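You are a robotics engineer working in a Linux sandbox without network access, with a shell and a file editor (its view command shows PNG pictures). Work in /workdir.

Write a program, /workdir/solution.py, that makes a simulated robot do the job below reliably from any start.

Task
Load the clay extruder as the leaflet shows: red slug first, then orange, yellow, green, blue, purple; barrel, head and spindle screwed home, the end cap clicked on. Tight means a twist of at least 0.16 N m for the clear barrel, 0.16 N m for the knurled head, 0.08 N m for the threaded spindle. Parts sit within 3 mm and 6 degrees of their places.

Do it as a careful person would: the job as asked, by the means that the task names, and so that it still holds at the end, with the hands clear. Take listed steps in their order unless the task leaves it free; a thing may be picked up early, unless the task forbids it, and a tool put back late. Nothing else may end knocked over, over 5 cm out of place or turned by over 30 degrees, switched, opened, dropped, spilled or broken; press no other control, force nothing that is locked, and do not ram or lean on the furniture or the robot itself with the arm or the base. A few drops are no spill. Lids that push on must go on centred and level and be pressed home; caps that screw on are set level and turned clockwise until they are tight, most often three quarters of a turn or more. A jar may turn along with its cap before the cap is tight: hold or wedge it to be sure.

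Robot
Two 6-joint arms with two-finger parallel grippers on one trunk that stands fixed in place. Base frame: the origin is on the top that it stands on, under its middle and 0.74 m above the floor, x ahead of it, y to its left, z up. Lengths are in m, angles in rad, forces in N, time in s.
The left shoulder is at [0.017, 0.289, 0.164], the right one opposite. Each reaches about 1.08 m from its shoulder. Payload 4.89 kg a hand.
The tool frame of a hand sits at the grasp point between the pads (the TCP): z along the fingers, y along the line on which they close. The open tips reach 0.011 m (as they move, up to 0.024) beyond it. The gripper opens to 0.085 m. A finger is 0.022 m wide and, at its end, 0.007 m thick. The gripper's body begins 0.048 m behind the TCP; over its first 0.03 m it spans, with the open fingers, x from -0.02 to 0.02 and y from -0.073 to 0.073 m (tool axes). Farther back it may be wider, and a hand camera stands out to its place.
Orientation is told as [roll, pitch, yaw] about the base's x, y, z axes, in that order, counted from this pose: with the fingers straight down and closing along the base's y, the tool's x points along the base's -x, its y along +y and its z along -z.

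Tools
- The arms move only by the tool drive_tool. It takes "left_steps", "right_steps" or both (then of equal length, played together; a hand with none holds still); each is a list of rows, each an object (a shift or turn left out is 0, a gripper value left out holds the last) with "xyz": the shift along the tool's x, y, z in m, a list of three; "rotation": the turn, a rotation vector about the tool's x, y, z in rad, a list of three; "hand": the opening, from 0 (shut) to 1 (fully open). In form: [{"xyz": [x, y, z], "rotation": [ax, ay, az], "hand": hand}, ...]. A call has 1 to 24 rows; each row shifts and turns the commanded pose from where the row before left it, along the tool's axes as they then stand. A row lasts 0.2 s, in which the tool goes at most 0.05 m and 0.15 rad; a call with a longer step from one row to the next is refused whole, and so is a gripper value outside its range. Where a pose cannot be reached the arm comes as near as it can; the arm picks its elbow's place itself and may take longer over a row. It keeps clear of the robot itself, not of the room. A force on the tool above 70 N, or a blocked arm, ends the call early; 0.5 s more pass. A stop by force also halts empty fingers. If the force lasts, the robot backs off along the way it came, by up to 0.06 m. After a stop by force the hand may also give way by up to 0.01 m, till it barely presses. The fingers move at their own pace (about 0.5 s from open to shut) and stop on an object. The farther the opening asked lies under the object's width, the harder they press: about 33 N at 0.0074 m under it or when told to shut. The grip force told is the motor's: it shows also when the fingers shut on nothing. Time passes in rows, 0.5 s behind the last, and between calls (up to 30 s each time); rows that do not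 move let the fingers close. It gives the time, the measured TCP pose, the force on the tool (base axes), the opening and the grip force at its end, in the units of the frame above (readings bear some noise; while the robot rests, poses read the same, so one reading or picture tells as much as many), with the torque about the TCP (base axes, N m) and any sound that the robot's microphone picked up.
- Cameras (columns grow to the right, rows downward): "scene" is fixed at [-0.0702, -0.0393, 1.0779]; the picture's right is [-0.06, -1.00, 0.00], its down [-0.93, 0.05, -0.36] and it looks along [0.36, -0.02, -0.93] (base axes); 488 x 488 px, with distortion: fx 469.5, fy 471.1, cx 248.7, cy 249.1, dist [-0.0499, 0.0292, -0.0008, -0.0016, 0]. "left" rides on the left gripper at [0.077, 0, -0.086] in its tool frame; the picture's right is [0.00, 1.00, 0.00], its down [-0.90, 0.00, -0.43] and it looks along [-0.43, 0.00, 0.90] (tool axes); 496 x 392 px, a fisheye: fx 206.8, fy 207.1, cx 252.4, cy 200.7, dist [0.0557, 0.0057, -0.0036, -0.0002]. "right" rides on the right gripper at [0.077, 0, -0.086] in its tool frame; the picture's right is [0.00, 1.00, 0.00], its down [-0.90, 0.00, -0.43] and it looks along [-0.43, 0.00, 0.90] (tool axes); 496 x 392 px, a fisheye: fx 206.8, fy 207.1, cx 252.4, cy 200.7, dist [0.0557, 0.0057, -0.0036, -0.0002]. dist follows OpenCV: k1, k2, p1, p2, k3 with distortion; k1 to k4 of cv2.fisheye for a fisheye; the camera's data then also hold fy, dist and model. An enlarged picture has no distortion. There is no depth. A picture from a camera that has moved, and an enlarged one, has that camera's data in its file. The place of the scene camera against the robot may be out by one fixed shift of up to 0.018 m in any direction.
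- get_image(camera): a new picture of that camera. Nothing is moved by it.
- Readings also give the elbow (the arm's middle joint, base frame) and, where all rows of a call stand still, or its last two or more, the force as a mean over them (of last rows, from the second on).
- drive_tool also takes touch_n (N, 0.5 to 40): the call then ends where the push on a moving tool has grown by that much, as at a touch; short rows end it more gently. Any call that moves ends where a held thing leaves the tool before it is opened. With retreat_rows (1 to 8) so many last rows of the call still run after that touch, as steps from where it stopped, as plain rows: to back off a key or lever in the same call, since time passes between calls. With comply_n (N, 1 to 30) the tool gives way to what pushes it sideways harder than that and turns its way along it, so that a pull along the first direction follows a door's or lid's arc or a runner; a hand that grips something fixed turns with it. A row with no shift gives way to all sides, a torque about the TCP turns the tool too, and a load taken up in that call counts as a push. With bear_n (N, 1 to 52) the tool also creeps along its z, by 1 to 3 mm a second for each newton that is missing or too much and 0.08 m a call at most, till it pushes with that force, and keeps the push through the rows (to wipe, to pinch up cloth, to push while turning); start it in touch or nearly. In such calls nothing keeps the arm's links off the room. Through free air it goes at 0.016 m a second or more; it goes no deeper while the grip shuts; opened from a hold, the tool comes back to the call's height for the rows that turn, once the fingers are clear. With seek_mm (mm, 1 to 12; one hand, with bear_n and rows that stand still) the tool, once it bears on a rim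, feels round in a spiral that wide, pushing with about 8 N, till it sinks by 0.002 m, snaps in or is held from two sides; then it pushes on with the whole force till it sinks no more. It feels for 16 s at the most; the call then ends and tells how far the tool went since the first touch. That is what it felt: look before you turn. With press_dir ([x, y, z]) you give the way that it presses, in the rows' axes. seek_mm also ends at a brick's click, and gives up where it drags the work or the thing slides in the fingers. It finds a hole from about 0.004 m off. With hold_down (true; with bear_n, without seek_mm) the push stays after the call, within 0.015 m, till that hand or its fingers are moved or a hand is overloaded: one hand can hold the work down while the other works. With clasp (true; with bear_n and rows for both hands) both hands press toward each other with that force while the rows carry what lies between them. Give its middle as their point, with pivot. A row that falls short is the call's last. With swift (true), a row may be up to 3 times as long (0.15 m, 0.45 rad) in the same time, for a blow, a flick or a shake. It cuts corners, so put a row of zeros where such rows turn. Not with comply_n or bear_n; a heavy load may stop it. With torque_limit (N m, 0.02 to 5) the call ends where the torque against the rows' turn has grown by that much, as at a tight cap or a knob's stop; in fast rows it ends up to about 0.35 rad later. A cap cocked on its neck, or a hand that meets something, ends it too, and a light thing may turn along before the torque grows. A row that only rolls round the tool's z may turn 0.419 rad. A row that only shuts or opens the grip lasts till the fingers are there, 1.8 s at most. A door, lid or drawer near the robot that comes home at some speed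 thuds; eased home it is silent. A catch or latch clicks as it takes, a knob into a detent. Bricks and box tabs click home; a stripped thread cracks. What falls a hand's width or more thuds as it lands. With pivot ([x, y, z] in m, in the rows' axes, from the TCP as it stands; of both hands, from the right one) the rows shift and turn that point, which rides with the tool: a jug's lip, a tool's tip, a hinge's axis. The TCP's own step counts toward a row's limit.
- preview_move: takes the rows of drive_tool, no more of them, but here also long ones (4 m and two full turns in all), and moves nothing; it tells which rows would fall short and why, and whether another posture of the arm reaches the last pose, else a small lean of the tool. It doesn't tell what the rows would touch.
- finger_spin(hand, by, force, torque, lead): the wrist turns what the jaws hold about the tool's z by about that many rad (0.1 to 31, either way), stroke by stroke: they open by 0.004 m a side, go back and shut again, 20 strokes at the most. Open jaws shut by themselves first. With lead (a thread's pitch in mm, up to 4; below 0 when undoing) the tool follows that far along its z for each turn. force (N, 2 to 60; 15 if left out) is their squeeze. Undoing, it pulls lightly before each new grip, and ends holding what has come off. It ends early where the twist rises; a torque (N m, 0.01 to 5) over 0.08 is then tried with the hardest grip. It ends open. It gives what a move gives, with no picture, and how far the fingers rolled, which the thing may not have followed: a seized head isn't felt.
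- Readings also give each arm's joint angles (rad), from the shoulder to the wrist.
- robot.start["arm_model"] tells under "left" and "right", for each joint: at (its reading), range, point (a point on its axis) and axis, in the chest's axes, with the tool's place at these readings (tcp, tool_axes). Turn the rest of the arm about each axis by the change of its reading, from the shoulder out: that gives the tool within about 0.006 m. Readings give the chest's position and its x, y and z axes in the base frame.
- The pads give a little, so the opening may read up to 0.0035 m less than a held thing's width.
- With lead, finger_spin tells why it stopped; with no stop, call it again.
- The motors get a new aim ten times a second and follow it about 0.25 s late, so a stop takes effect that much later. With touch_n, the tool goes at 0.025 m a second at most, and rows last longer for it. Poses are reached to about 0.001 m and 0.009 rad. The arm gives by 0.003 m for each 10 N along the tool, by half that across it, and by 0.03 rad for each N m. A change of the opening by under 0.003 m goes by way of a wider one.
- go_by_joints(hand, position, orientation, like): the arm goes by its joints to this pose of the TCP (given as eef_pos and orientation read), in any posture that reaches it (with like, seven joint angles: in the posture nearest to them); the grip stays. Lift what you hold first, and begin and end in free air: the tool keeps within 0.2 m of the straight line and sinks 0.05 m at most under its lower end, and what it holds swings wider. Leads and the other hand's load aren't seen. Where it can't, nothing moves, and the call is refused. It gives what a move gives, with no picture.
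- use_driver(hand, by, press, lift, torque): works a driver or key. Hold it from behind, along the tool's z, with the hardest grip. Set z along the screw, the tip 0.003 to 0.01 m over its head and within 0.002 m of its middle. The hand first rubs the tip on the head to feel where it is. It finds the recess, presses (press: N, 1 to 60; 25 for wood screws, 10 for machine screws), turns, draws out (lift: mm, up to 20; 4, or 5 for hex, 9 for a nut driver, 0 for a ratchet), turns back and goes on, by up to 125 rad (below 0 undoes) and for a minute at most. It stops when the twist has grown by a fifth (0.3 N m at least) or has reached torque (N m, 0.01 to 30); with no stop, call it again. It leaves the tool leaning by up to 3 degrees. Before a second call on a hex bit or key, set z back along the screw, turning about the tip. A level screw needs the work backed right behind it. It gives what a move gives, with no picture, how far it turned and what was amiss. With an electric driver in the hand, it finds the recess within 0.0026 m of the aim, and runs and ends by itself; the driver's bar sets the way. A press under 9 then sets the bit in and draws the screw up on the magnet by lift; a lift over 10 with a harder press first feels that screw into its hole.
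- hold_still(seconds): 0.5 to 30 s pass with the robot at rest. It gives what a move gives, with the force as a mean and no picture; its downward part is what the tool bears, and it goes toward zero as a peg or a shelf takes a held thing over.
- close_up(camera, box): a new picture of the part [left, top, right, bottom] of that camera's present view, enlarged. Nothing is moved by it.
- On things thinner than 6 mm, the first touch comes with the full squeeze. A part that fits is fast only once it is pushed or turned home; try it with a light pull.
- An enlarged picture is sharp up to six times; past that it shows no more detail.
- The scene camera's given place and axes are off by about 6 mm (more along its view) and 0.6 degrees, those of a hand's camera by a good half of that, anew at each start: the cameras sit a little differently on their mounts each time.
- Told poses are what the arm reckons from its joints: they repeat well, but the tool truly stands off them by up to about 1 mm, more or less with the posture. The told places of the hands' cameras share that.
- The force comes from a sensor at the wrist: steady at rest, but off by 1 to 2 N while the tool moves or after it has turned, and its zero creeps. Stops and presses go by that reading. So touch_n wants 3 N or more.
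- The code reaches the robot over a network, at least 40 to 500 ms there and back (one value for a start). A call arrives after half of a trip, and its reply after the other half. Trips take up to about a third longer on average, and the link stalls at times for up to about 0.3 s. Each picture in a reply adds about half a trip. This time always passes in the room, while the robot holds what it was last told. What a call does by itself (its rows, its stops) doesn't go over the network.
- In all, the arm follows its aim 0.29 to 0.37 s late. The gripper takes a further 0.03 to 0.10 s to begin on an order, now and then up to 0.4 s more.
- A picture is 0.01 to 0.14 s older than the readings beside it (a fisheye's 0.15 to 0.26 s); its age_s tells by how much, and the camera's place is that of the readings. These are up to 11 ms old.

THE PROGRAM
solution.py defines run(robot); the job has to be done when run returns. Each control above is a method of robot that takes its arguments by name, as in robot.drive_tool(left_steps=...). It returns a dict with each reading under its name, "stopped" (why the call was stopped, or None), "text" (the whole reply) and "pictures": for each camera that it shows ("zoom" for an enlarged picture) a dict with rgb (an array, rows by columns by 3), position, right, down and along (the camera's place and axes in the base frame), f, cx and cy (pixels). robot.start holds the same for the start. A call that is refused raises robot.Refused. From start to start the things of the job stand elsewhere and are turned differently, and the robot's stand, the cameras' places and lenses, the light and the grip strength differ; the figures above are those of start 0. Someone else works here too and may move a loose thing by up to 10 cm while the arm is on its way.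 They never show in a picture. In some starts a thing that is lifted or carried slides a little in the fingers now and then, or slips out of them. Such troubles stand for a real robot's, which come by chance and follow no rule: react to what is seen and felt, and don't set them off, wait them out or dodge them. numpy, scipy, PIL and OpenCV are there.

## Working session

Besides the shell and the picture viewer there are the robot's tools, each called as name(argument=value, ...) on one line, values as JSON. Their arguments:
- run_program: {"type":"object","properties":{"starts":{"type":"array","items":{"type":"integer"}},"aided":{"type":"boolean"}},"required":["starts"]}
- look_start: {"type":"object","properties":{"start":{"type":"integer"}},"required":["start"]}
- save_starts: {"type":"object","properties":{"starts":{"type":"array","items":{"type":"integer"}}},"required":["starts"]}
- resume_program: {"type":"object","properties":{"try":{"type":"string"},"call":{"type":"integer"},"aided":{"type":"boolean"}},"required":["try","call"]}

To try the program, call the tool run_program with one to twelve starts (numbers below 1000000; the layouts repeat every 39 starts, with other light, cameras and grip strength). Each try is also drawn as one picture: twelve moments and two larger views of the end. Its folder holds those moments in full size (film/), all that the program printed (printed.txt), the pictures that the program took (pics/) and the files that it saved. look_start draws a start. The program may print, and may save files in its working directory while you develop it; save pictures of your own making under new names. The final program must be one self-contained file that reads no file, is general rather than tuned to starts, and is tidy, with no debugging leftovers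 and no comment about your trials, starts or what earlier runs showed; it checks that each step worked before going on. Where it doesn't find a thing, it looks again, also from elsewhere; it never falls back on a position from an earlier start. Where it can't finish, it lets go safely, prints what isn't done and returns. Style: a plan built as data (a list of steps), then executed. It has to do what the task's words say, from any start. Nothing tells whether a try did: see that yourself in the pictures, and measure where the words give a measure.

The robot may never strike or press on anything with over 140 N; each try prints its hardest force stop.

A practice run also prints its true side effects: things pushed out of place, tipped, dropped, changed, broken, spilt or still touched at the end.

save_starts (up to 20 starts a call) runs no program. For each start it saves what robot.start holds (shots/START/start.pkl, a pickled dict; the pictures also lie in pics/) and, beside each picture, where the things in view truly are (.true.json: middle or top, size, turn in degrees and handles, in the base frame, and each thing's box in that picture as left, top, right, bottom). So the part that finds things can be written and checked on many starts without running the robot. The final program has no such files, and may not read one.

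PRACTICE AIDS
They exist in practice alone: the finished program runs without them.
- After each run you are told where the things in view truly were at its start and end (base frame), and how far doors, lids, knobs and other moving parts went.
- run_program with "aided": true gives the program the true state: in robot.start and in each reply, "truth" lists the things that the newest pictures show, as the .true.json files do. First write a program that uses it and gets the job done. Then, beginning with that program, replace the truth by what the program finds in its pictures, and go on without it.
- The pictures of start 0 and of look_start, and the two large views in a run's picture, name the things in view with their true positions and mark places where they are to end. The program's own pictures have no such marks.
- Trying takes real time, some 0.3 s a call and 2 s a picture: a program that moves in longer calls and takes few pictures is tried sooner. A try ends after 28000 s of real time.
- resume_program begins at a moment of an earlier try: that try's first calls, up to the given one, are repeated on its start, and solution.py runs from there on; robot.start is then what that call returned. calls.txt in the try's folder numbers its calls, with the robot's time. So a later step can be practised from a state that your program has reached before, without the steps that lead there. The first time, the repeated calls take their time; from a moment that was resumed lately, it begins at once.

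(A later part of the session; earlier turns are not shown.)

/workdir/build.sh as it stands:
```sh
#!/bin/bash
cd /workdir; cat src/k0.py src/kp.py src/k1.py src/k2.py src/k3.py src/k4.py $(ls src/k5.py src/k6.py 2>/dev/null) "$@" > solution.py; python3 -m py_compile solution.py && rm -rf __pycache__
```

```bash
cd /workdir && ./build.sh && sed -n 1,500p solution.py
```

```text
"""Loads the clay extruder with the right arm, guided by the camera on its hand and by touch.

The parts are all round, so each is found by fitting its outline to pictures from two sides. Every move through
the room is checked against a model of the arm and of what has been seen. `make_plan` lists the steps, `Fitter`
carries them out and checks them, and a step that goes wrong is started afresh.
"""
import re
from contextlib import contextmanager, suppress
from itertools import cycle, islice
from typing import NamedTuple

import cv2
import numpy as np
from scipy.optimize import least_squares
from scipy.spatial.transform import Rotation

UP = np.array([0.0, 0.0, 1.0])
FINGERS_DOWN = np.diag([-1.0, 1.0, -1.0])
MAX_OPENING = 0.085
CAMERA_IN_TOOL = np.array([0.077, 0.0, -0.086])
YAWS = np.radians(np.arange(-180, 180, 15))


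def unit(v):
    return v / np.linalg.norm(v, axis=-1, keepdims=True)


def turn(vector):
    return Rotation.from_rotvec(vector).as_matrix()


def tool_axes(yaw, lean=0.0):
    """Fingers down, leant toward the camera's side by `lean`, then turned about the vertical by `yaw`."""
    return turn(np.multiply.outer(yaw, UP)) @ FINGERS_DOWN @ turn(np.multiply.outer(lean, [0.0, 1.0, 0.0]))


def grid(*values):
    return [axis.ravel() for axis in np.meshgrid(*values)]


def tip_reach(opening):
    return float(np.interp(opening, [0.0, 0.022, 0.038, 0.055, 0.085], [0.024, 0.024, 0.0228, 0.0202, 0.011]))


def hand_spheres(opening):
    """Spheres (x, y, z, radius; tool frame) that cover the gripper and its camera."""
    side, tip = opening / 2, tip_reach(opening)
    finger = [(x, side + 0.004, tip - 0.004, 0.004) for x in (-0.0075, 0.0, 0.0075)]
    finger += [(x, side + 0.006, tip - 0.013, 0.006) for x in (-0.006, 0.006)]
    finger += [(x, side + 0.008, tip - 0.026, 0.008) for x in (-0.005, 0.005)]
    finger += [(0.0, side + 0.014, tip - 0.041, 0.014), (0.0, side + 0.018, tip - 0.056, 0.018),
               (0.0, 0.046, -0.062, 0.021), (0.0, 0.048, -0.085, 0.022)]
    body = [(0.0, 0.0, -0.072, 0.026), (0.0, 0.0, -0.105, 0.041), (0.0, 0.0, -0.13, 0.042),
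            (-0.028, 0.0, -0.094, 0.033), (0.05, 0.0, -0.115, 0.026), (0.08, 0.0, -0.097, 0.028)]
    return np.array(finger + [(x, -y, z, r) for x, y, z, r in finger] + body)


class Chain:
    """Closed-form kinematics of one arm. The left arm is the mirror image of the right one."""

    UPPER, FORE, SHOULDER, ELBOW, OFFSET, WRIST, TOOL = 0.425, 0.392, 0.138, 0.007, 0.134, 0.1, 0.242

    def __init__(self, hand, start):
        model = start['arm_model'][hand]
        self.mirror = np.array([1.0, 1.0 if hand == 'right' else -1.0, 1.0])
        self.base = np.add(model['point'][0], start['chest position'])
        self.limits = np.delete(np.array(model['range']), 2, 0)

    def frames(self, q):
        q = np.atleast_2d(q)
        sin, cos = (lambda a: np.sin(a)[:, None]), (lambda a: np.cos(a)[:, None])
        ahead = cos(q[:, 0]) * [1, 0, 0] + sin(q[:, 0]) * [0, 1, 0]
        across = np.cross(UP, ahead)
        fore, pitch = q[:, 1] + q[:, 2], q[:, 1] + q[:, 2] - q[:, 3]
        elbow = self.ELBOW * across + self.UPPER * (sin(q[:, 1]) * ahead + cos(q[:, 1]) * UP)
        wrist1 = elbow + self.FORE * (sin(fore) * ahead + cos(fore) * UP)
        wrist2 = wrist1 + (self.OFFSET - self.ELBOW) * across
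        link = cos(pitch) * ahead - sin(pitch) * UP
        wrist3 = wrist2 + self.WRIST * link
        z = cos(q[:, 4]) * across - sin(q[:, 4]) * np.cross(link, across)
        x = -cos(q[:, 5]) * link - sin(q[:, 5]) * np.cross(z, link)
        axes = np.stack([x, np.cross(z, x), z], -1) * np.outer(self.mirror, self.mirror)
        points = np.stack([elbow, wrist1, wrist2, wrist3, wrist3 + self.TOOL * z]) * self.mirror + self.base
        return points, across * self.mirror, axes

    def forward(self, q):
        points, _, axes = self.frames(q)
        return points[-1], axes

    def inverse(self, p, axes):
        """Joint angles with the elbow up; NaN where the pose is out of reach."""
        axes = np.reshape(axes, (-1, 3, 3)) * np.outer(self.mirror, self.mirror)
        x, z = axes[..., 0], axes[..., 2]
        dot = lambda a, b: (a * b).sum(-1)
        wrist3 = (np.atleast_2d(p) - self.base) * self.mirror - self.TOOL * z
        with np.errstate(invalid='ignore', divide='ignore'):
            q0 = np.arctan2(wrist3[:, 1], wrist3[:, 0]) - np.arcsin(self.OFFSET / np.hypot(*wrist3[:, :2].T))
            q0 = (q0 + np.pi) % (2 * np.pi) - np.pi
            ahead = np.stack([np.cos(q0), np.sin(q0), 0 * q0], -1)
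            across = np.cross(UP, ahead)
            q4 = np.arccos(dot(z, across))
            pitch = np.arctan2(-dot(z, ahead), -z[..., 2])
            link = np.cos(pitch)[:, None] * ahead - np.sin(pitch)[:, None] * UP
            wrist2 = wrist3 - self.WRIST * link
            out, up = dot(wrist2, ahead), wrist2[:, 2]
            q2 = np.arccos((out ** 2 + up ** 2 - self.UPPER ** 2 - self.FORE ** 2) / (2 * self.UPPER * self.FORE))
            q1 = np.arctan2(out, up) - np.arctan2(self.FORE * np.sin(q2), self.UPPER + self.FORE * np.cos(q2))
            q5 = np.arctan2(-dot(x, np.cross(z, link)), -dot(x, link))
        return np.stack([q0, q1, q2, q1 + q2 - pitch, q4, q5], -1)

    def allows(self, q, spare=0.08):
        inside = ((q > self.limits[:, 0] + spare) & (q < self.limits[:, 1] - spare)).all(-1)
        return inside & (q[..., 2] > 0.35) & (np.sin(q[..., 4]) > 0.35)

    def spheres(self, q, tool):
        """The links as spheres: those up to the elbow, the forearm's, and those from the wrist on."""
        (elbow, wrist1, wrist2, wrist3, tcp), across, axes = self.frames(q)
        base = np.broadcast_to(self.base, elbow.shape)
        z, shoulder = axes[..., 2], self.SHOULDER * across

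        def row(a, b, count, radius):
            centres = a[:, None] + (b - a)[:, None] * np.linspace(0, 1, count)[:, None]
            return np.concatenate([centres, np.full(centres.shape[:2] + (1,), radius)], -1)

        root = [row(base - 0.15 * UP, base - 0.12 * UP, 2, 0.075), row(base - 0.06 * UP, base + 0.03 * UP, 3, 0.062),
                row(base + 0.4 * shoulder, base + 1.15 * shoulder, 4, 0.063),
                row(base + shoulder, elbow + shoulder, 10, 0.054), row(elbow, elbow + 1.1 * shoulder, 4, 0.062)]
        held = np.einsum('nij,kj->nki', axes, tool[:, :3]) + tcp[:, None]
        end = [row(wrist1 - 0.02 * across, wrist2, 5, 0.044), row(wrist2 + 0.2 * (wrist2 - wrist3), wrist3, 4, 0.044),
               row(wrist3 - 0.025 * z, wrist3 + 0.085 * z, 4, 0.044),
               np.concatenate([held, np.broadcast_to(tool[:, 3:], held.shape[:2] + (1,))], -1)]
        return np.concatenate(root, 1), row(elbow, wrist1 + 0.02 * (wrist1 - elbow), 11, 0.06), np.concatenate(end, 1)


def gap_between(a, b):
    """Smallest gap between two sets of spheres, pose by pose."""
    distance = np.linalg.norm(a[..., :, None, :3] - b[..., None, :, :3], axis=-1)
    return (distance - a[..., :, None, 3] - b[..., None, :, 3]).min((-1, -2))


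def box_distance(points, centre, half, yaw=0.0):
    outside = np.abs((points - centre) @ turn(UP * yaw)) - half
    return np.linalg.norm(np.maximum(outside, 0), axis=-1) + np.minimum(outside.max(-1), 0)


def corner_distance(out, up):
    return np.hypot(np.maximum(out, 0), np.maximum(up, 0)) + np.minimum(np.maximum(out, up), 0)


def post_distance(points, xy, radius, top):
    return corner_distance(np.linalg.norm(points[..., :2] - xy[:2], axis=-1) - radius, points[..., 2] - top)


def ball_distance(points, balls):
    return np.min([np.linalg.norm(points - ball[:3], axis=-1) - ball[3] for ball in balls], 0)


def trunk_distance(points):
    mast = unit(np.array([-0.22, 0.0, 1.0]))
    offset = points - 0.1 * UP
    to_mast = np.linalg.norm(offset - np.maximum(offset @ mast, 0)[..., None] * mast, axis=-1) - 0.02
    return np.minimum.reduce([to_mast, post_distance(points, np.zeros(2), 0.051, 0.09),
                              box_distance(points, [-0.018, 0.0, 0.097], [0.096, 0.03, 0.013])])


FACE, BORE, SIDE = range(3)
LEVEL = np.radians(9)
LYING = -tool_axes(*grid(np.radians(np.arange(0, 360, 5)), [1.57]))[..., 2]
LEANING = -tool_axes(*grid(YAWS[::2], [0.4, 0.7, 1.1]))[..., 2]
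COLOURS = {'grey': (0.0, 0.0), 'wood': (0.15, -0.26), 'brass': (0.22, -0.86), 'red': (0.9, -0.02),
           'orange': (0.58, -0.55), 'yellow': (0.15, -0.98), 'green': (-0.52, -0.32), 'teal': (-0.7, 0.04),
           'blue': (-0.3, 0.51), 'purple': (0.36, 0.63)}


class Pose(NamedTuple):
    """Where a round part is: the middle of its top face, and its axis from foot to top."""
    face: np.ndarray
    axis: np.ndarray

    @property
    def tilt(self):
        return float(np.arccos(np.clip(self.axis[2], -1, 1)))


class Part(NamedTuple):
    """A round part, as sections (radius, from, to), with the radii of the `bores` in its face and in its foot.

    Heights count from the top face of the first section, which is the one that is gripped, `grip` deep.
    """
    name: str
    colour: str
    body: tuple
    bores: tuple = (0.0, 0.0)
    grip: float = 0.006
    metal: bool = False
    bevel: float = 0.0

    @property
    def radius(self):
        return self.body[0][0]

    @property
    def height(self):
        return -min(low for _, low, _ in self.body)

    @property
    def top(self):
        return max(high for _, _, high in self.body)

    @property
    def gape(self):
        """The opening with which the fingers go round it."""
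        return 2 * self.radius + 0.016

    @property
    def slender(self):
        return self.height > 0.05

    @property
    def reversible(self):
        return self.bores[0] == self.bores[1] and not self.slender

    @property
    def extent(self):
        return float(np.hypot(self.height, self.radius))

    def drop(self, axis):
        """How far its lowest point lies under the middle of its face."""
        rise = axis[..., 2]
        flat = np.sqrt(np.maximum(1 - rise ** 2, 0))
        return np.max([radius * flat - np.minimum(low * rise, high * rise) for radius, low, high in self.body], 0)

    def resting(self, near, axis):
        """The pose with this axis that rests on the same ground as an upright one with its face at `near`."""
        return Pose(near + [*(axis[:2] * self.height / 2), self.drop(axis) - self.height], axis)

    def standing(self, pose):
        """Where its face would be if it stood upright on the same ground."""
        return 2 * pose.face - self.resting(pose.face, pose.axis).face

    def flipped(self, pose):
        return Pose(pose.face - self.height * pose.axis, -pose.axis)

    def readings(self, pose):
        """The pose, and its mirror image where a lying part may as well be taken by its other end."""
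        return [pose, self.flipped(pose)] if self.reversible and pose.axis[2] < 0.35 else [pose]

    def middle(self, pose):
        return pose.face - pose.axis * self.height / 2

    def distance(self, pose, points):
        up = (points - pose.face) @ pose.axis
        out = np.sqrt(np.maximum(((points - pose.face) ** 2).sum(-1) - up ** 2, 0))
        return np.min([corner_distance(out - radius, np.maximum(up - high, low - up))
                       for radius, low, high in self.body], 0)


def slug(colour):
    return Part(colour + ' slug', colour, ((0.0105, -0.012, 0.0),), bevel=0.0015)


SOCKET = Part('socket', 'grey', ((0.015, -0.012, 0.0),), (0.0115, 0.0), metal=True)
DIE = Part('die', 'brass', ((0.0108, -0.011, 0.0),), (0.00485, 0.00485), 0.0065, metal=True)
RING = Part('seal ring', 'grey', ((0.01425, -0.008, 0.0),), (0.01125, 0.01125), 0.0055)
BARREL = Part('barrel', 'grey', ((0.014, -0.011, 0.0), (0.0118, -0.087, -0.011), (0.019, -0.111, -0.087)),
              (0.01125, 0.0), 0.028, metal=True)
SLUGS = [slug(colour) for colour in ('red', 'orange', 'yellow', 'green', 'blue', 'purple')]
PISTON = Part('piston', 'grey', ((0.0109, -0.015, 0.0), (0.011, -0.0087, -0.0063)), grip=0.005)
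HEAD = Part('head', 'grey', ((0.01875, -0.022, 0.0),), (0.0045, 0.015), 0.017, metal=True)
SPINDLE = Part('spindle', 'grey', ((0.011, -0.01, 0.0), (0.004, 0.0, 0.021), (0.004, -0.082, -0.01)), grip=0.011,
               metal=True)
WHEEL = Part('hand wheel', 'grey', ((0.027, -0.012, 0.0),), (0.00475, 0.00475), 0.008)
CAP = Part('end cap', 'teal', ((0.009, -0.015, 0.0),), (0.0, 0.0044), 0.01, bevel=0.002)
PARTS = [DIE, RING, BARREL, *SLUGS, PISTON, HEAD, SPINDLE, WHEEL, CAP]


class Trouble(Exception):
    """A step did not go as it should; it may be worth another attempt."""


class Room:
    """What the arm keeps clear of, as named distance functions."""

    def __init__(self):
        self.solids = {'table': lambda points: points[..., 2] + 0.0005,
                       'trunk': lambda points: trunk_distance(points) - 0.004}

    def distance(self, points, ignore=()):
        return np.min([solid(points) for name, solid in self.solids.items() if name not in ignore], 0)


class Arm:
    """One arm: its commanded pose, collision-checked moves and the gripper."""

    def __init__(self, robot, hand, room):
        self.robot, self.hand, self.room = robot, hand, room
        self.chain = Chain(hand, robot.start)
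        self.reading = robot.start
        self.aim = self.pose
        self.load = np.zeros((0, 4))
        self.sounds, self.trail = '', []

    @property
    def pose(self):
        axes = Rotation.from_euler('xyz', self.reading[self.hand + '_orientation']).as_matrix() @ FINGERS_DOWN
        return np.array(self.reading[self.hand + '_eef_pos']), axes

    @property
    def opening(self):
        return self.reading[self.hand + '_opening']

    @property
    def joints(self):
        return self.chain.inverse(*self.aim)[0]

    def shape(self):
        return np.vstack([hand_spheres(self.opening), self.load])

    def clearance(self, q, tool=None, ignore=()):
        """The room to spare at each of these joint angles; negative where they will not do."""
        q = np.atleast_2d(q)
        spare = np.full(len(q), -1.0)
        allowed = self.chain.allows(q)
        if allowed.any():
            root, fore, end = self.chain.spheres(q[allowed], self.shape() if tool is None else tool)
            own = end[:, :13 + len(hand_spheres(0.0))]
            moving = np.concatenate([root[:, 5:], fore, end], 1)
            moving[:, :root.shape[1] - 5 + fore.shape[1] + 13, 3] += 0.012
            spare[allowed] = np.minimum.reduce([
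                (self.room.distance(moving[..., :3], ignore) - moving[..., 3]).min(1),
                gap_between(own, root[:, :19]) - 0.031, gap_between(end, root[:, :19]),
                gap_between(own[:, 9:], fore) - 0.01])
        return spare

    def line(self, start, goal, count=None):
        """Joint angles along the straight line between two poses."""
        swing = Rotation.from_matrix(start[1].T @ goal[1]).as_rotvec()
        count = count or int(max(np.linalg.norm(goal[0] - start[0]) / 0.012, np.linalg.norm(swing) / 0.06)) + 2
        share = np.linspace(0, 1, count)[:, None]
        q = self.chain.inverse(start[0] + share * (goal[0] - start[0]), start[1] @ turn(share * swing))
        return q if np.abs(np.diff(q, axis=0)).max() < 1.0 else q * np.nan

    def route(self, goal):
        """Legs of joint angles that lead clear of everything to this pose, or None."""
        def sweep(a, b):
            qa, qb = self.chain.inverse(*a)[0], self.chain.inverse(*b)[0]
            return np.linspace(qa, qb, int(np.nan_to_num(np.abs(qb - qa).max()) / 0.025) + 2)

        def raised(pose, height):
            return np.array([pose[0][0], pose[0][1], max(pose[0][2], height)]), pose[1]

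        def backed(pose, way):
            return pose[0] - way * pose[1][:, 2], pose[1]

        def options():
            yield [self.line(start, goal)]
            yield [sweep(start, goal)]
            lowest = min(start[0][2], goal[0][2])
            for height in lowest + np.arange(0.03, 0.4, 0.04):
                a, b = raised(start, height), raised(goal, height)
                for middle in (self.line, sweep):
                    yield [self.line(start, a), middle(a, b), self.line(b, goal)]
            for way in (0.0, 0.04, 0.09, 0.15):
                a, b = backed(start, way), backed(goal, way)
                yield [self.line(start, a), sweep(a, b), self.line(b, goal)]
                for place in ([0.3, -0.2, 0.34], [0.25, 0.0, 0.4], [0.38, -0.45, 0.34]):
                    for yaw in (0.0, 1.5, -1.5):
                        via = (np.array(place) * self.chain.mirror, tool_axes(yaw))
                        yield [self.line(start, a), sweep(a, via), sweep(via, b), self.line(b, goal)]

        start = self.aim
        ends = self.clearance(np.vstack([self.joints, self.chain.inverse(*goal)]))
        if ends[1] < -0.002:
            return None
        for legs in options():
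            legs = [leg for leg in legs if not np.abs(leg[0] - leg[-1]).max() < 1e-6] or legs[:1]
            q = np.vstack(legs)
            if np.isnan(q).any():
                continue
            places = self.chain.forward(q)[0]
            gone, left = (np.linalg.norm(places - pose[0], axis=1) for pose in (start, goal))
            needed = np.minimum(np.minimum(ends[0] + 0.04 * gone, ends[1] + 0.04 * left), 0.015) - 0.003
            if (self.clearance(q) >= needed).all():
                return legs
        return None

    def choose(self, goals, purpose):
        """The index of the first pose that a clear way leads to. A hemmed-in arm first goes back as it came."""
        for earlier in [None, *self.trail[:-4:-1]] if goals else []:
            if earlier and self.route(earlier):
                self.travel(*earlier)
            for index, goal in enumerate(goals):
                if self.route(goal):
                    return index
        raise Trouble(f'no way to {purpose}')

    def ranked(self, places, axes, cost, spare):
        """The poses that have room to spare, as (cost, index), the best first."""
        effort = np.abs(self.chain.inverse(places, axes) - self.joints) @ [0.1, 0.1, 0.1, 0.1, 0.1, 0.04]
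        cost = np.where(spare > 0, cost + np.nan_to_num(effort) - 40 * np.minimum(spare, 0.015), np.inf)
        return [(cost[i], i) for i in np.argsort(cost)[:25] if np.isfinite(cost[i])]

    def call(self, tool, **arguments):
        """Calls one of the robot's controls that gives readings."""
        try:
            self.reading = getattr(self.robot, tool)(**arguments)
        except self.robot.Refused as refusal:
            self.aim = self.pose
            raise Trouble(f'the robot refused: {refusal}') from None
        self.sounds += ' '.join(re.findall(r'heard:.*', self.reading['text']))
        if 'left the tool' in self.reading['text']:
            self.aim = self.pose
            raise Trouble('it slipped out of the fingers')
        return self.reading

    def rows(self, rows, **options):
        return self.call('drive_tool', **{self.hand + '_steps': rows}, **options)

    def drive(self, places, axes, **options):
        """Drives through these poses, one a row. Tells whether the last was reached without a stop."""
        for first in range(0, len(places), 24):
            rows, origin = [], self.aim[0]
            for place, frame in zip(places[first:first + 24], axes[first:first + 24]):
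                rows.append({'xyz': (self.aim[1].T @ (place - self.aim[0])).tolist(),
                             'rotation': Rotation.from_matrix(self.aim[1].T @ frame).as_rotvec().tolist()})
                self.aim = (place, frame)
            reply = self.rows(rows, **options)
            if reply['stopped'] and "on the row's line" in reply['text'] and np.linalg.norm(self.aim[0] - origin) > 0:
                way = unit(self.aim[0] - origin)
                self.aim = (origin + way * ((self.pose[0] - origin) @ way), self.aim[1])
                return False
            astray = Rotation.from_matrix(self.aim[1].T @ self.pose[1]).magnitude()
            if reply['stopped'] or np.linalg.norm(self.pose[0] - self.aim[0]) > 0.005 or astray > 0.04:
                self.aim = self.pose
                return False
        return True

    def shift(self, place, axes=None, stride=0.02, **options):
        """A straight, unchecked move, for short ways."""
        axes = self.aim[1] if axes is None else axes
        swing = Rotation.from_matrix(self.aim[1].T @ axes).as_rotvec()
        count = int(max(np.linalg.norm(place - self.aim[0]) / stride, np.linalg.norm(swing) / 0.1)) + 1
        share = np.linspace(0, 1, count + 1)[1:, None]
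        return self.drive(self.aim[0] + share * (place - self.aim[0]), self.aim[1] @ turn(share * swing), **options)

    def follow(self, q):
        """Drives along a leg of joint angles, easing in and out."""
        places, axes = self.chain.forward(q)
        turned = Rotation.from_matrix(np.swapaxes(axes[:-1], 1, 2) @ axes[1:]).magnitude()
        effort = np.max([np.linalg.norm(np.diff(places, axis=0), axis=1) / 0.036, turned / 0.125,
                         np.abs(np.diff(q, axis=0)).max(1) / 0.16], 0)
        effort = np.r_[0, np.cumsum(effort + 1e-9)]
        count = int(effort[-1]) + 1
        pace = np.r_[0.5, np.ones(count - 1), 0.5] if count > 1 else np.ones(1)
        marks = np.cumsum(pace) / pace.sum() * effort[-1]
        return self.drive(*self.chain.forward(np.stack([np.interp(marks, effort, angle) for angle in q.T], 1)))

    def travel(self, place, axes):
        legs = self.route((place, axes))
        if legs is None:
            raise Trouble('no clear way for the arm')
        self.trail.append(self.aim)
        for leg in legs:
            if not self.follow(leg):
                raise Trouble('the arm stopped on its way')

    def settle(self, within=0.0007):
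        """In free air: takes out what is left between the wanted and the measured pose."""
        wanted = self.aim
        for _ in range(3):
            place, axes = self.pose
            offset, swing = wanted[0] - place, Rotation.from_matrix(axes.T @ wanted[1]).as_rotvec()
            if np.linalg.norm(offset) < within and np.linalg.norm(swing) < 0.011:
                break
            share = 1.0 if np.linalg.norm(offset) > 0.002 else 0.6
            self.aim = (wanted[0] - share * offset, wanted[1] @ turn(-swing * (np.linalg.norm(swing) > 0.011)))
            self.shift(*wanted)

    def grip(self, width):
        self.rows([{'hand': float(np.clip(width / MAX_OPENING, 0, 1))}])
        return self.opening

    def seek(self, force, reach_mm):
        """Presses straight down and feels round for a hole."""
        self.rows([{}] * 3, bear_n=force, seek_mm=reach_mm, press_dir=(-UP @ self.aim[1]).tolist())
        self.aim = self.pose

    def spin(self, by, pitch, torque):
        """Turns what is held along its thread. Gives how far the fingers rolled, and whether it got that tight."""
        text = self.call('finger_spin', hand=self.hand, by=by, force=20, torque=torque, lead=1000 * pitch)['text']
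        self.aim = self.pose
        return float(re.search(r'fingers rolled: (\S+)', text)[1]), 'rose to the torque' in text


def camera_axes(picture):
    return np.array([picture[way] for way in ('right', 'down', 'along')])


class View:
    """An enlarged picture of a hand camera, with its pose corrected for how the camera sits on its mount."""
```

```bash
cd /workdir && cat src/k2.py src/k3.py
```

```text
def camera_axes(picture):
    return np.array([picture[way] for way in ('right', 'down', 'along')])


class View:
    """An enlarged picture of a hand camera, with its pose corrected for how the camera sits on its mount."""

    def __init__(self, picture, told, mount, cast):
        red, green, blue = np.moveaxis(np.log(cv2.GaussianBlur(np.float32(picture['rgb']), (0, 0), 1.0) + 15), -1, 0)
        self.tones = np.dstack([(red + green + blue) / 3, red - green, blue - green]) - cast
        self.focal, self.middle = picture['f'], np.array([picture['cx'], picture['cy']])
        self.told = told
        self.correct(mount)

    def correct(self, mount):
        self.position = self.told[0] + mount[:3] @ self.told[1]
        self.axes = turn(mount[3:]).T @ self.told[1]

    def project(self, points):
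        seen = (points - self.position) @ self.axes.T
        return self.middle + self.focal * seen[..., :2] / np.maximum(seen[..., 2:], 1e-3)

    def rays(self, pixels):
        flat = (pixels - self.middle) / self.focal
        return unit(np.concatenate([flat, np.ones(flat.shape[:-1] + (1,))], -1) @ self.axes)

    def sample(self, image, points):
        """The image's values where these points (rows by columns) appear; NaN outside the picture."""
        pixels = self.project(points).astype(np.float32)
        return cv2.remap(image, pixels, None, cv2.INTER_LINEAR, borderValue=(np.nan,) * 4)


class Eye:
    """The camera on an arm's hand."""

    def __init__(self, arm):
        self.arm, self.mount, self.cast = arm, np.zeros(6), np.zeros(3, np.float32)
        self.lens = arm.robot.get_image(camera=arm.hand)['pictures'][arm.hand]
        self.axes_in_tool = camera_axes(self.lens) @ arm.pose[1]

    def shoot(self, target, span):
        """An enlarged picture of what lies within `span` of the target."""
        self.arm.call('hold_still', seconds=0.5)
        place, axes = self.arm.pose
        seen = self.axes_in_tool @ ((target - place) @ axes - CAMERA_IN_TOOL)
        angle = np.arctan2(np.hypot(*seen[:2]), seen[2])
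        bent = angle * (1 + self.lens['dist'][0] * angle ** 2)
        middle = np.array([self.lens['cx'], self.lens['cy']]) + self.lens['f'] * bent * unit(seen[:2] + 1e-9)
        half = int(np.clip(self.lens['f'] * np.arctan(span / np.linalg.norm(seen)), 30, 150))
        column, row = np.clip(middle, half, np.array(self.lens['rgb'].shape[1::-1]) - half).astype(int).tolist()
        box = [column - half, row - half, column + half, row + half]
        picture = self.arm.robot.close_up(camera=self.arm.hand, box=box)['pictures']['zoom']
        ways = camera_axes(picture)
        return View(picture, (place + ways.T @ self.axes_in_tool @ CAMERA_IN_TOOL, ways), self.mount, self.cast)

    def aim(self, target, distance, slant=0.0, yaw=None, ignore=(), shun=(), along=0 * UP):
        """Takes the camera to where it has a free view of the target, about `slant` off the vertical.

        It looks from another side than the views to `shun`, and as nearly `along` an axis as it can.
        """
        arm = self.arm
        slants = [-0.9, -0.65, -0.4, -0.2, 0.0, 0.2, 0.4] + [0.65, 0.9] * bool(along.any())
        yaws, slants, offs, farther = grid(YAWS, slants, [0.0, 0.2, 0.4], [1, 1.4])
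        axes, sight = tool_axes(yaws, offs - slants), tool_axes(yaws, -slants)[..., 2]
        cameras = target - distance * farther[:, None] * sight
        places = cameras - axes @ CAMERA_IN_TOOL
        q = arm.chain.inverse(places, axes)
        spare = arm.clearance(q)
        way = target - np.linspace(0.02, distance, 14)[:, None] * sight[:, None]
        upper_arm = arm.chain.spheres(q, arm.load)[0]
        free = np.minimum(arm.room.distance(way, ('table', 'unseen', 'other things', *ignore)).min(1),
                          gap_between(np.insert(way, 3, 0.0, -1), upper_arm) - 0.08 * distance)
        cost = 2 * np.abs(np.abs(slants) - slant) + 0.5 * np.abs(offs - slants) + farther
        cost += 100 * np.clip(0.014 - free, 0, None) - 6 * np.abs(sight @ along)
        if yaw is not None:
            cost += 1 - np.cos(yaws - yaw)
        for view in shun:
            cost += 10 * np.clip(0.35 - np.linalg.norm(unit(target - view.position) - sight, axis=1), 0, None)
        goals = [(places[i], axes[i]) for _, i in arm.ranked(places, axes, cost, spare)]
        arm.travel(*goals[arm.choose(goals, 'get a view')])


def likeness(view, colour):
    """How well each pixel has this colour, from 0 to 1."""
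    tint, wanted = view.tones[..., 1:], np.array(COLOURS[colour])
    strength = np.clip(tint @ wanted / (wanted @ wanted + 1e-6), 0.75, 1.7)
    off = np.linalg.norm(tint - strength[..., None] * wanted, axis=-1) / (0.1 + 0.08 * np.linalg.norm(wanted))
    return np.float32(1 / (1 + off ** 4))


def edge_tones(view, part):
    """The tones in which the part's outline stands out. A bevelled part is told by its colour alone."""
    if not part.bevel:
        return view.tones * np.float32([1.0, 1.3, 1.3])
    wanted, tint = np.array(COLOURS[part.colour]), view.tones[..., 1:]
    return np.float32(np.dstack([0.05 * view.tones[..., 0], 1.5 * np.minimum(tint @ wanted / (wanted @ wanted), 0.7),
                                 0.5 * tint @ (unit(wanted)[::-1] * [1, -1])]))


def across(axis):
    first = unit(np.cross(axis, [1.0, 0.0, 0.0] if abs(axis[0]) < 0.8 else [0.0, 1.0, 0.0]))
    return np.array([first, np.cross(axis, first)])


def rim(pose, radius, height, count):
    angles = np.linspace(0, 2 * np.pi, count, endpoint=False)
    outward = np.stack([np.cos(angles), np.sin(angles)], 1) @ across(pose.axis)
    return pose.face + height * pose.axis + radius * outward, outward


def outline(part, pose, camera, whole=True):
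    """The part's edges that show from the camera: points, tangents and kinds (FACE, BORE, SIDE).

    Of a bevelled part only the silhouette counts; unless `whole`, only the top face does.
    """
    found = []
    for radius, low, high in part.body if whole else part.body[:1]:
        for height, way in ((high - part.bevel, 1), (low + part.bevel, -1))[:1 + whole]:
            points, outward = rim(pose, radius, height, 48)
            sight = unit(camera - points)
            end, side = way * (sight @ pose.axis) > 0, (sight * outward).sum(1) > 0
            shows = end ^ side if part.bevel and whole else end | side
            kind = FACE if part.bevel or (radius == part.radius and way * unit(camera - pose.face) @ pose.axis > 0.3) \
                else SIDE
            found.append((points[shows], np.cross(pose.axis, outward[shows]), kind))
        sight = camera - pose.face - (low + high) / 2 * pose.axis
        aside = np.linalg.norm(np.cross(pose.axis, sight))
        count = int(7 * min((high - low) / radius, 4) * aside / np.linalg.norm(sight))
        for way in (1, -1) if whole and count else ():
            heights = np.linspace(low, high, count + 2)[1:-1, None]
            points = pose.face + heights * pose.axis + way * radius * np.cross(pose.axis, sight) / aside
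            found.append((points, np.tile(pose.axis, (count, 1)), FACE if part.bevel else SIDE))
    for bore, end in zip(part.bores, (pose, part.flipped(pose))):
        if bore and not part.bevel and unit(camera - end.face) @ end.axis > 0.3:
            points, outward = rim(end, bore, 0.0, 36)
            found.append((points, np.cross(end.axis, outward), BORE))
    points, tangents, kinds = zip(*found)
    points, kinds = np.vstack(points), np.repeat(kinds, [len(each) for each in points])
    free = (part.distance(pose, points + 0.002 * unit(camera - points)) > -0.0002 - part.bevel) | part.slender
    return points[free], np.vstack(tangents)[free], kinds[free]


def edge_field(tones, step):
    """Per pixel, the direction of the edge there as a doubled angle, about 1 long on a clear edge."""
    tones = np.nan_to_num(cv2.GaussianBlur(tones, (0, 0), 0.8), nan=np.inf, posinf=np.inf)
    with np.errstate(invalid='ignore'):
        down, right = np.gradient(tones, axis=(0, 1))
        xx, yy, xy = (right * right).sum(2), (down * down).sum(2), (right * down).sum(2)
        field = np.dstack([xx - yy, 2 * xy]) / (xx + yy + step ** 2)[..., None]
    return np.nan_to_num(field, posinf=0, neginf=0).astype(np.float32)


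def slide(image, kernel):
    return cv2.filter2D(image, -1, np.float32(kernel), borderType=cv2.BORDER_CONSTANT)


def search(view, part, near, reach, axes, whole=True):
    """Slides the part's outline over the view, level with `near`, for each axis. Gives (score, pose) for each."""
    step = 0.0007 if not (whole and part.slender) else 0.001
    half = int((reach + 0.008 + (0.7 * part.extent if whole and part.slender else 1.3 * part.radius)) / step)
    rows, columns = np.mgrid[-half:half + 1, -half:half + 1]
    level = near + step * np.dstack([columns, rows, 0 * rows])
    field = edge_field(view.sample(edge_tones(view, part), level), 0.035)
    paint = np.nan_to_num(view.sample(likeness(view, part.colour), level))
    camera = view.position if whole else near + 0.4 * UP

    def flatten(points):
        sight = points - camera
        return (camera + sight * (near[2] - camera[2]) / sight[:, 2:] - near)[:, :2] / step

    found = []
    for axis in axes:
        pose = part.resting(near, axis)
        points, tangents, kinds = outline(part, pose, camera, whole)
        pixels = flatten(points)
        along = unit(flatten(points + 1e-4 * tangents) - pixels)
        size = int(np.abs(pixels).max()) + 7
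        pixels = np.round(pixels + size).astype(int)
        normal = np.stack([along[:, 1] ** 2 - along[:, 0] ** 2, -2 * along[:, 0] * along[:, 1]], 1)
        weight = np.where(kinds == SIDE, 0.6, 1.0)[:, None]
        edges = np.zeros((2 * size + 1, 2 * size + 1, 2), np.float32)
        np.add.at(edges, (pixels[:, 1], pixels[:, 0]), normal * weight / weight.sum())
        patch = np.zeros(edges.shape[:2], np.uint8)
        stands = axis[2] > 0.99
        sections = [(part.radius, 0.0, 0.0)] if not whole or (part.metal and stands) else part.body
        for radius, *heights in sections:
            ends = np.vstack([rim(pose, radius, end - part.bevel * np.sign(end + 1e-6), 24)[0] for end in heights])
            cv2.fillConvexPoly(patch, cv2.convexHull(np.round(flatten(ends) + size).astype(int)), 1)
        border = cv2.dilate(patch, np.ones((11, 11))) - cv2.dilate(patch, np.ones((3, 3)))
        if (kinds == BORE).any():
            cv2.fillConvexPoly(patch, cv2.convexHull(pixels[kinds == BORE]), 0)
        inside, outside = (slide(paint, mask / mask.sum()) for mask in (patch, border))
        lines = slide(field[..., 0], edges[..., 0]) + slide(field[..., 1], edges[..., 1])
        if part.colour != 'grey':
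            score = 0.5 * (lines * inside + inside - outside)
        elif stands or not part.slender:
            score = lines * (0.4 + 0.6 * np.maximum(inside, 0.65 * (part.metal and not stands)))
        else:
            score = (lines + 0.6 * inside) * (1 - outside) ** 2
        score[np.maximum(np.abs(rows), np.abs(columns)) * step > reach] = 0
        for _ in range(1 if whole else 3):
            row, column = np.unravel_index(score.argmax(), score.shape)
            found.append((float(score[row, column]), Pose(pose.face + level[row, column] - near, axis)))
            cv2.circle(score, (int(column), int(row)), int(part.radius / step), 0, -1)
    return found


def meeting_point(views, points):
    """Where the lines of sight to these points, one for each view, come nearest to one another."""
    sights = unit(np.array([point - view.position for view, point in zip(views, points)]))
    flat = np.eye(3) - sights[:, :, None] * sights[:, None]
    return np.linalg.solve(flat.sum(0) + 1e-4 * np.eye(3), np.einsum('nij,nj->i', flat, points) + 1e-4 * points[0])


def match(part, views, near, axes, reach, slack, whole=True):
    """The pose, with about one of these axes, that fits the views best, and how well it does (0 to 1)."""
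    found = [search(view, part, near, reach, axes, whole)[:len(axes)] for view in views]
    scores, results = np.mean([[score for score, _ in each] for each in found], 0), []
    for i in np.argsort(-scores)[:4]:
        pose = Pose(meeting_point(views, np.array([each[i][1].face for each in found])), axes[i])
        pose, fits = refine(part, pose, views, slack, whole)
        score = scores[i]
        if len(axes) > 1:
            score = max(score, np.mean([search(view, part, part.standing(pose), 0.002, [pose.axis])[0][0]
                                        for view in views]))
        fit = score if whole and part.slender else np.nanmean(fits[:, :3 if pose.tilt > 2 * LEVEL else 2])
        results.append((float(np.sqrt(max(score * fit, 0))), pose))
    return max(results, key=lambda each: each[0])


def measure(part, views, near, propped):
    """The part's pose from close views, with how well it fits them. It may stand or lie, and lean if `propped`."""
    slack = [0.003, 0.003, 0.004]
    ways_up = [part] if part.reversible or part.slender else [part, part._replace(bores=part.bores[::-1])]
    found = [match(each, views, near, [UP], 0.02, [*slack, 0.15 if propped else 0.03], not part.slender)
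             for each in ways_up]
    if not any(quality > (0.8 if part.bevel else 0.68) and pose.tilt < LEVEL for quality, pose in found):
        for axes in [LYING] if part.slender else [LYING[::2], LEANING]:
            quality, pose = match(part, views, near, axes, 0.04 if part.slender else 0.02, [*slack, 0.15])
            found.append((quality - 0.15 * (pose.tilt < 1.2 and not propped), pose))
    return max(found, key=lambda each: each[0])


def righted(part, pose, view):
    """The pose or its mirror image, by which of the part's two bores a slanting view of one end shows."""
    near = pose if (view.position - pose.face) @ pose.axis > 0 else part.flipped(pose)
    face, foot = (refine(Part('bore', 'grey', ((bore, 0.0, 0.0),)), near, [view], [0.001] * 4, False)[1][0, FACE]
                  if bore else 0.45 for bore in part.bores)
    return part.flipped(near) if foot > face else near


def find_edges(view, tones, points, tangents, band):
    """For each point of an outline: the strongest edge within `band` of it, its normal and how clear it is."""
    pixels = view.project(points)
    along = unit(view.project(points + 1e-4 * tangents) - pixels)
    normals = along[:, ::-1] * [1, -1]
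    scale = view.focal / np.linalg.norm(points.mean(0) - view.position)
    offsets = np.linspace(-1, 1, 41) * (band + 0.0002) * scale
    strips = [pixels[:, None] + offsets[:, None] * normals[:, None] + aside * 0.0003 * scale * along[:, None]
              for aside in (-1, 0, 1)]
    strip = np.mean([cv2.remap(tones, np.float32(each), None, cv2.INTER_LINEAR, borderValue=(np.nan,) * 4)
                     for each in strips], 0)
    lag = int(np.clip(round(0.0002 * scale / (offsets[1] - offsets[0])), 1, 8))
    change = np.nan_to_num(np.linalg.norm(strip[:, 2 * lag:] - strip[:, :-2 * lag], axis=2))
    offsets, each = offsets[lag:-lag], np.arange(len(points))
    best = np.clip((change * (1 - 0.4 * (offsets / offsets[-1]) ** 2)).argmax(1), 1, len(offsets) - 2)
    before, peak, after = (change[each, best + i] for i in (-1, 0, 1))
    finer = np.clip(0.5 * (after - before) / np.maximum(2 * peak - before - after, 1e-6), -1, 1)
    clear = peak ** 2 / (peak ** 2 + 0.08 ** 2) * (peak > 1.3 * np.median(change, axis=1))
    return pixels + (offsets[best] + finer * (offsets[1] - offsets[0]))[:, None] * normals, normals / scale, clear


def refine(part, pose, views, slack, whole=True, bands=(0.002, 0.001, 0.0007)):
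    """Fits the part's outline to the views' edges. `slack` is how far the pose may be off in x, y, z and tilt.

    Gives the pose and, per view, the share of its face, bore and side edges that were found where they belong.
    """
    first, sideways, images = pose, across(pose.axis), [edge_tones(view, part) for view in views]
    spread = np.r_[slack, slack[-1], 0.0002, np.full(2 * len(views), 0.0003 * (len(views) > 1))]
    guess = np.zeros(len(spread))

    def gaps(x, pairs):
        x = x * spread
        swing = turn(x[3:5] @ sideways)
        for view, astray, (points, outward, _, edges, normals, _) in zip(views, x[6:].reshape(-1, 2), pairs):
            moved = (points + x[5] * outward) @ swing.T + first.face + x[:3] + astray @ view.axes[:2]
            yield ((view.project(moved) - edges) * normals).sum(1)

    def misfit(x, pairs):
        off = np.concatenate(list(gaps(x, pairs))) / 0.00015
        weight = np.concatenate([pair[5] * np.where(pair[2] == SIDE, 0.3, 1.0) for pair in pairs])
        return np.r_[np.sign(off) * np.sqrt(0.2 * weight * np.log1p(off ** 2)), x]

    for band in bands:
        pairs, swing = [], turn(guess[3:5] * spread[3:5] @ sideways)
        for view, tones, astray in zip(views, images, (guess * spread)[6:].reshape(-1, 2)):
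            points, tangents, kinds = outline(part, pose, view.position, whole)
            outward = np.cross(tangents, pose.axis) * (kinds == FACE)[:, None]
            pairs.append(((points - pose.face) @ swing, outward @ swing, kinds,
                          *find_edges(view, tones, points + astray @ view.axes[:2], tangents, band)))
        guess = least_squares(misfit, guess, args=(pairs,), method='lm').x
        pose = Pose(first.face + guess[:3] * spread[:3], turn(guess[3:5] * spread[3:5] @ sideways) @ first.axis)
    fits = [(np.abs(gap) < 0.0004) * pair[5] for gap, pair in zip(gaps(guess, pairs), pairs)]
    return pose, np.array([[fit[pair[2] == kind].mean() if kind in pair[2] else np.nan for kind in (FACE, BORE, SIDE)]
                           for fit, pair in zip(fits, pairs)])


class Shape(NamedTuple):
    score: float
    cell: tuple
    yaw: float


def find_shape(layer, step, inside, outside, yaws):
    """The best place and yaw in a map for a shape: 1 within the `inside` boxes and 0 within the `outside` ones."""
    size = int(max(np.abs(box).max() for box in inside + outside) * 1.2 / step) + 4
    offsets = step * np.moveaxis(np.mgrid[-size:size + 1, -size:size + 1], 0, -1)
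    found = []
    for yaw in yaws:
        local = offsets @ turn(UP * yaw)[:2, :2]
        masks = [np.any([((local >= box[0::2]) & (local <= box[1::2])).all(-1) for box in boxes], 0)
                 for boxes in (inside, outside)]
        score = cv2.filter2D(layer, -1, np.float32(masks[0] / masks[0].sum() - masks[1] / masks[1].sum()))
        cell = np.unravel_index(score.argmax(), score.shape)
        found.append(Shape(float(score[cell]), cell, yaw))
    return max(found)
```

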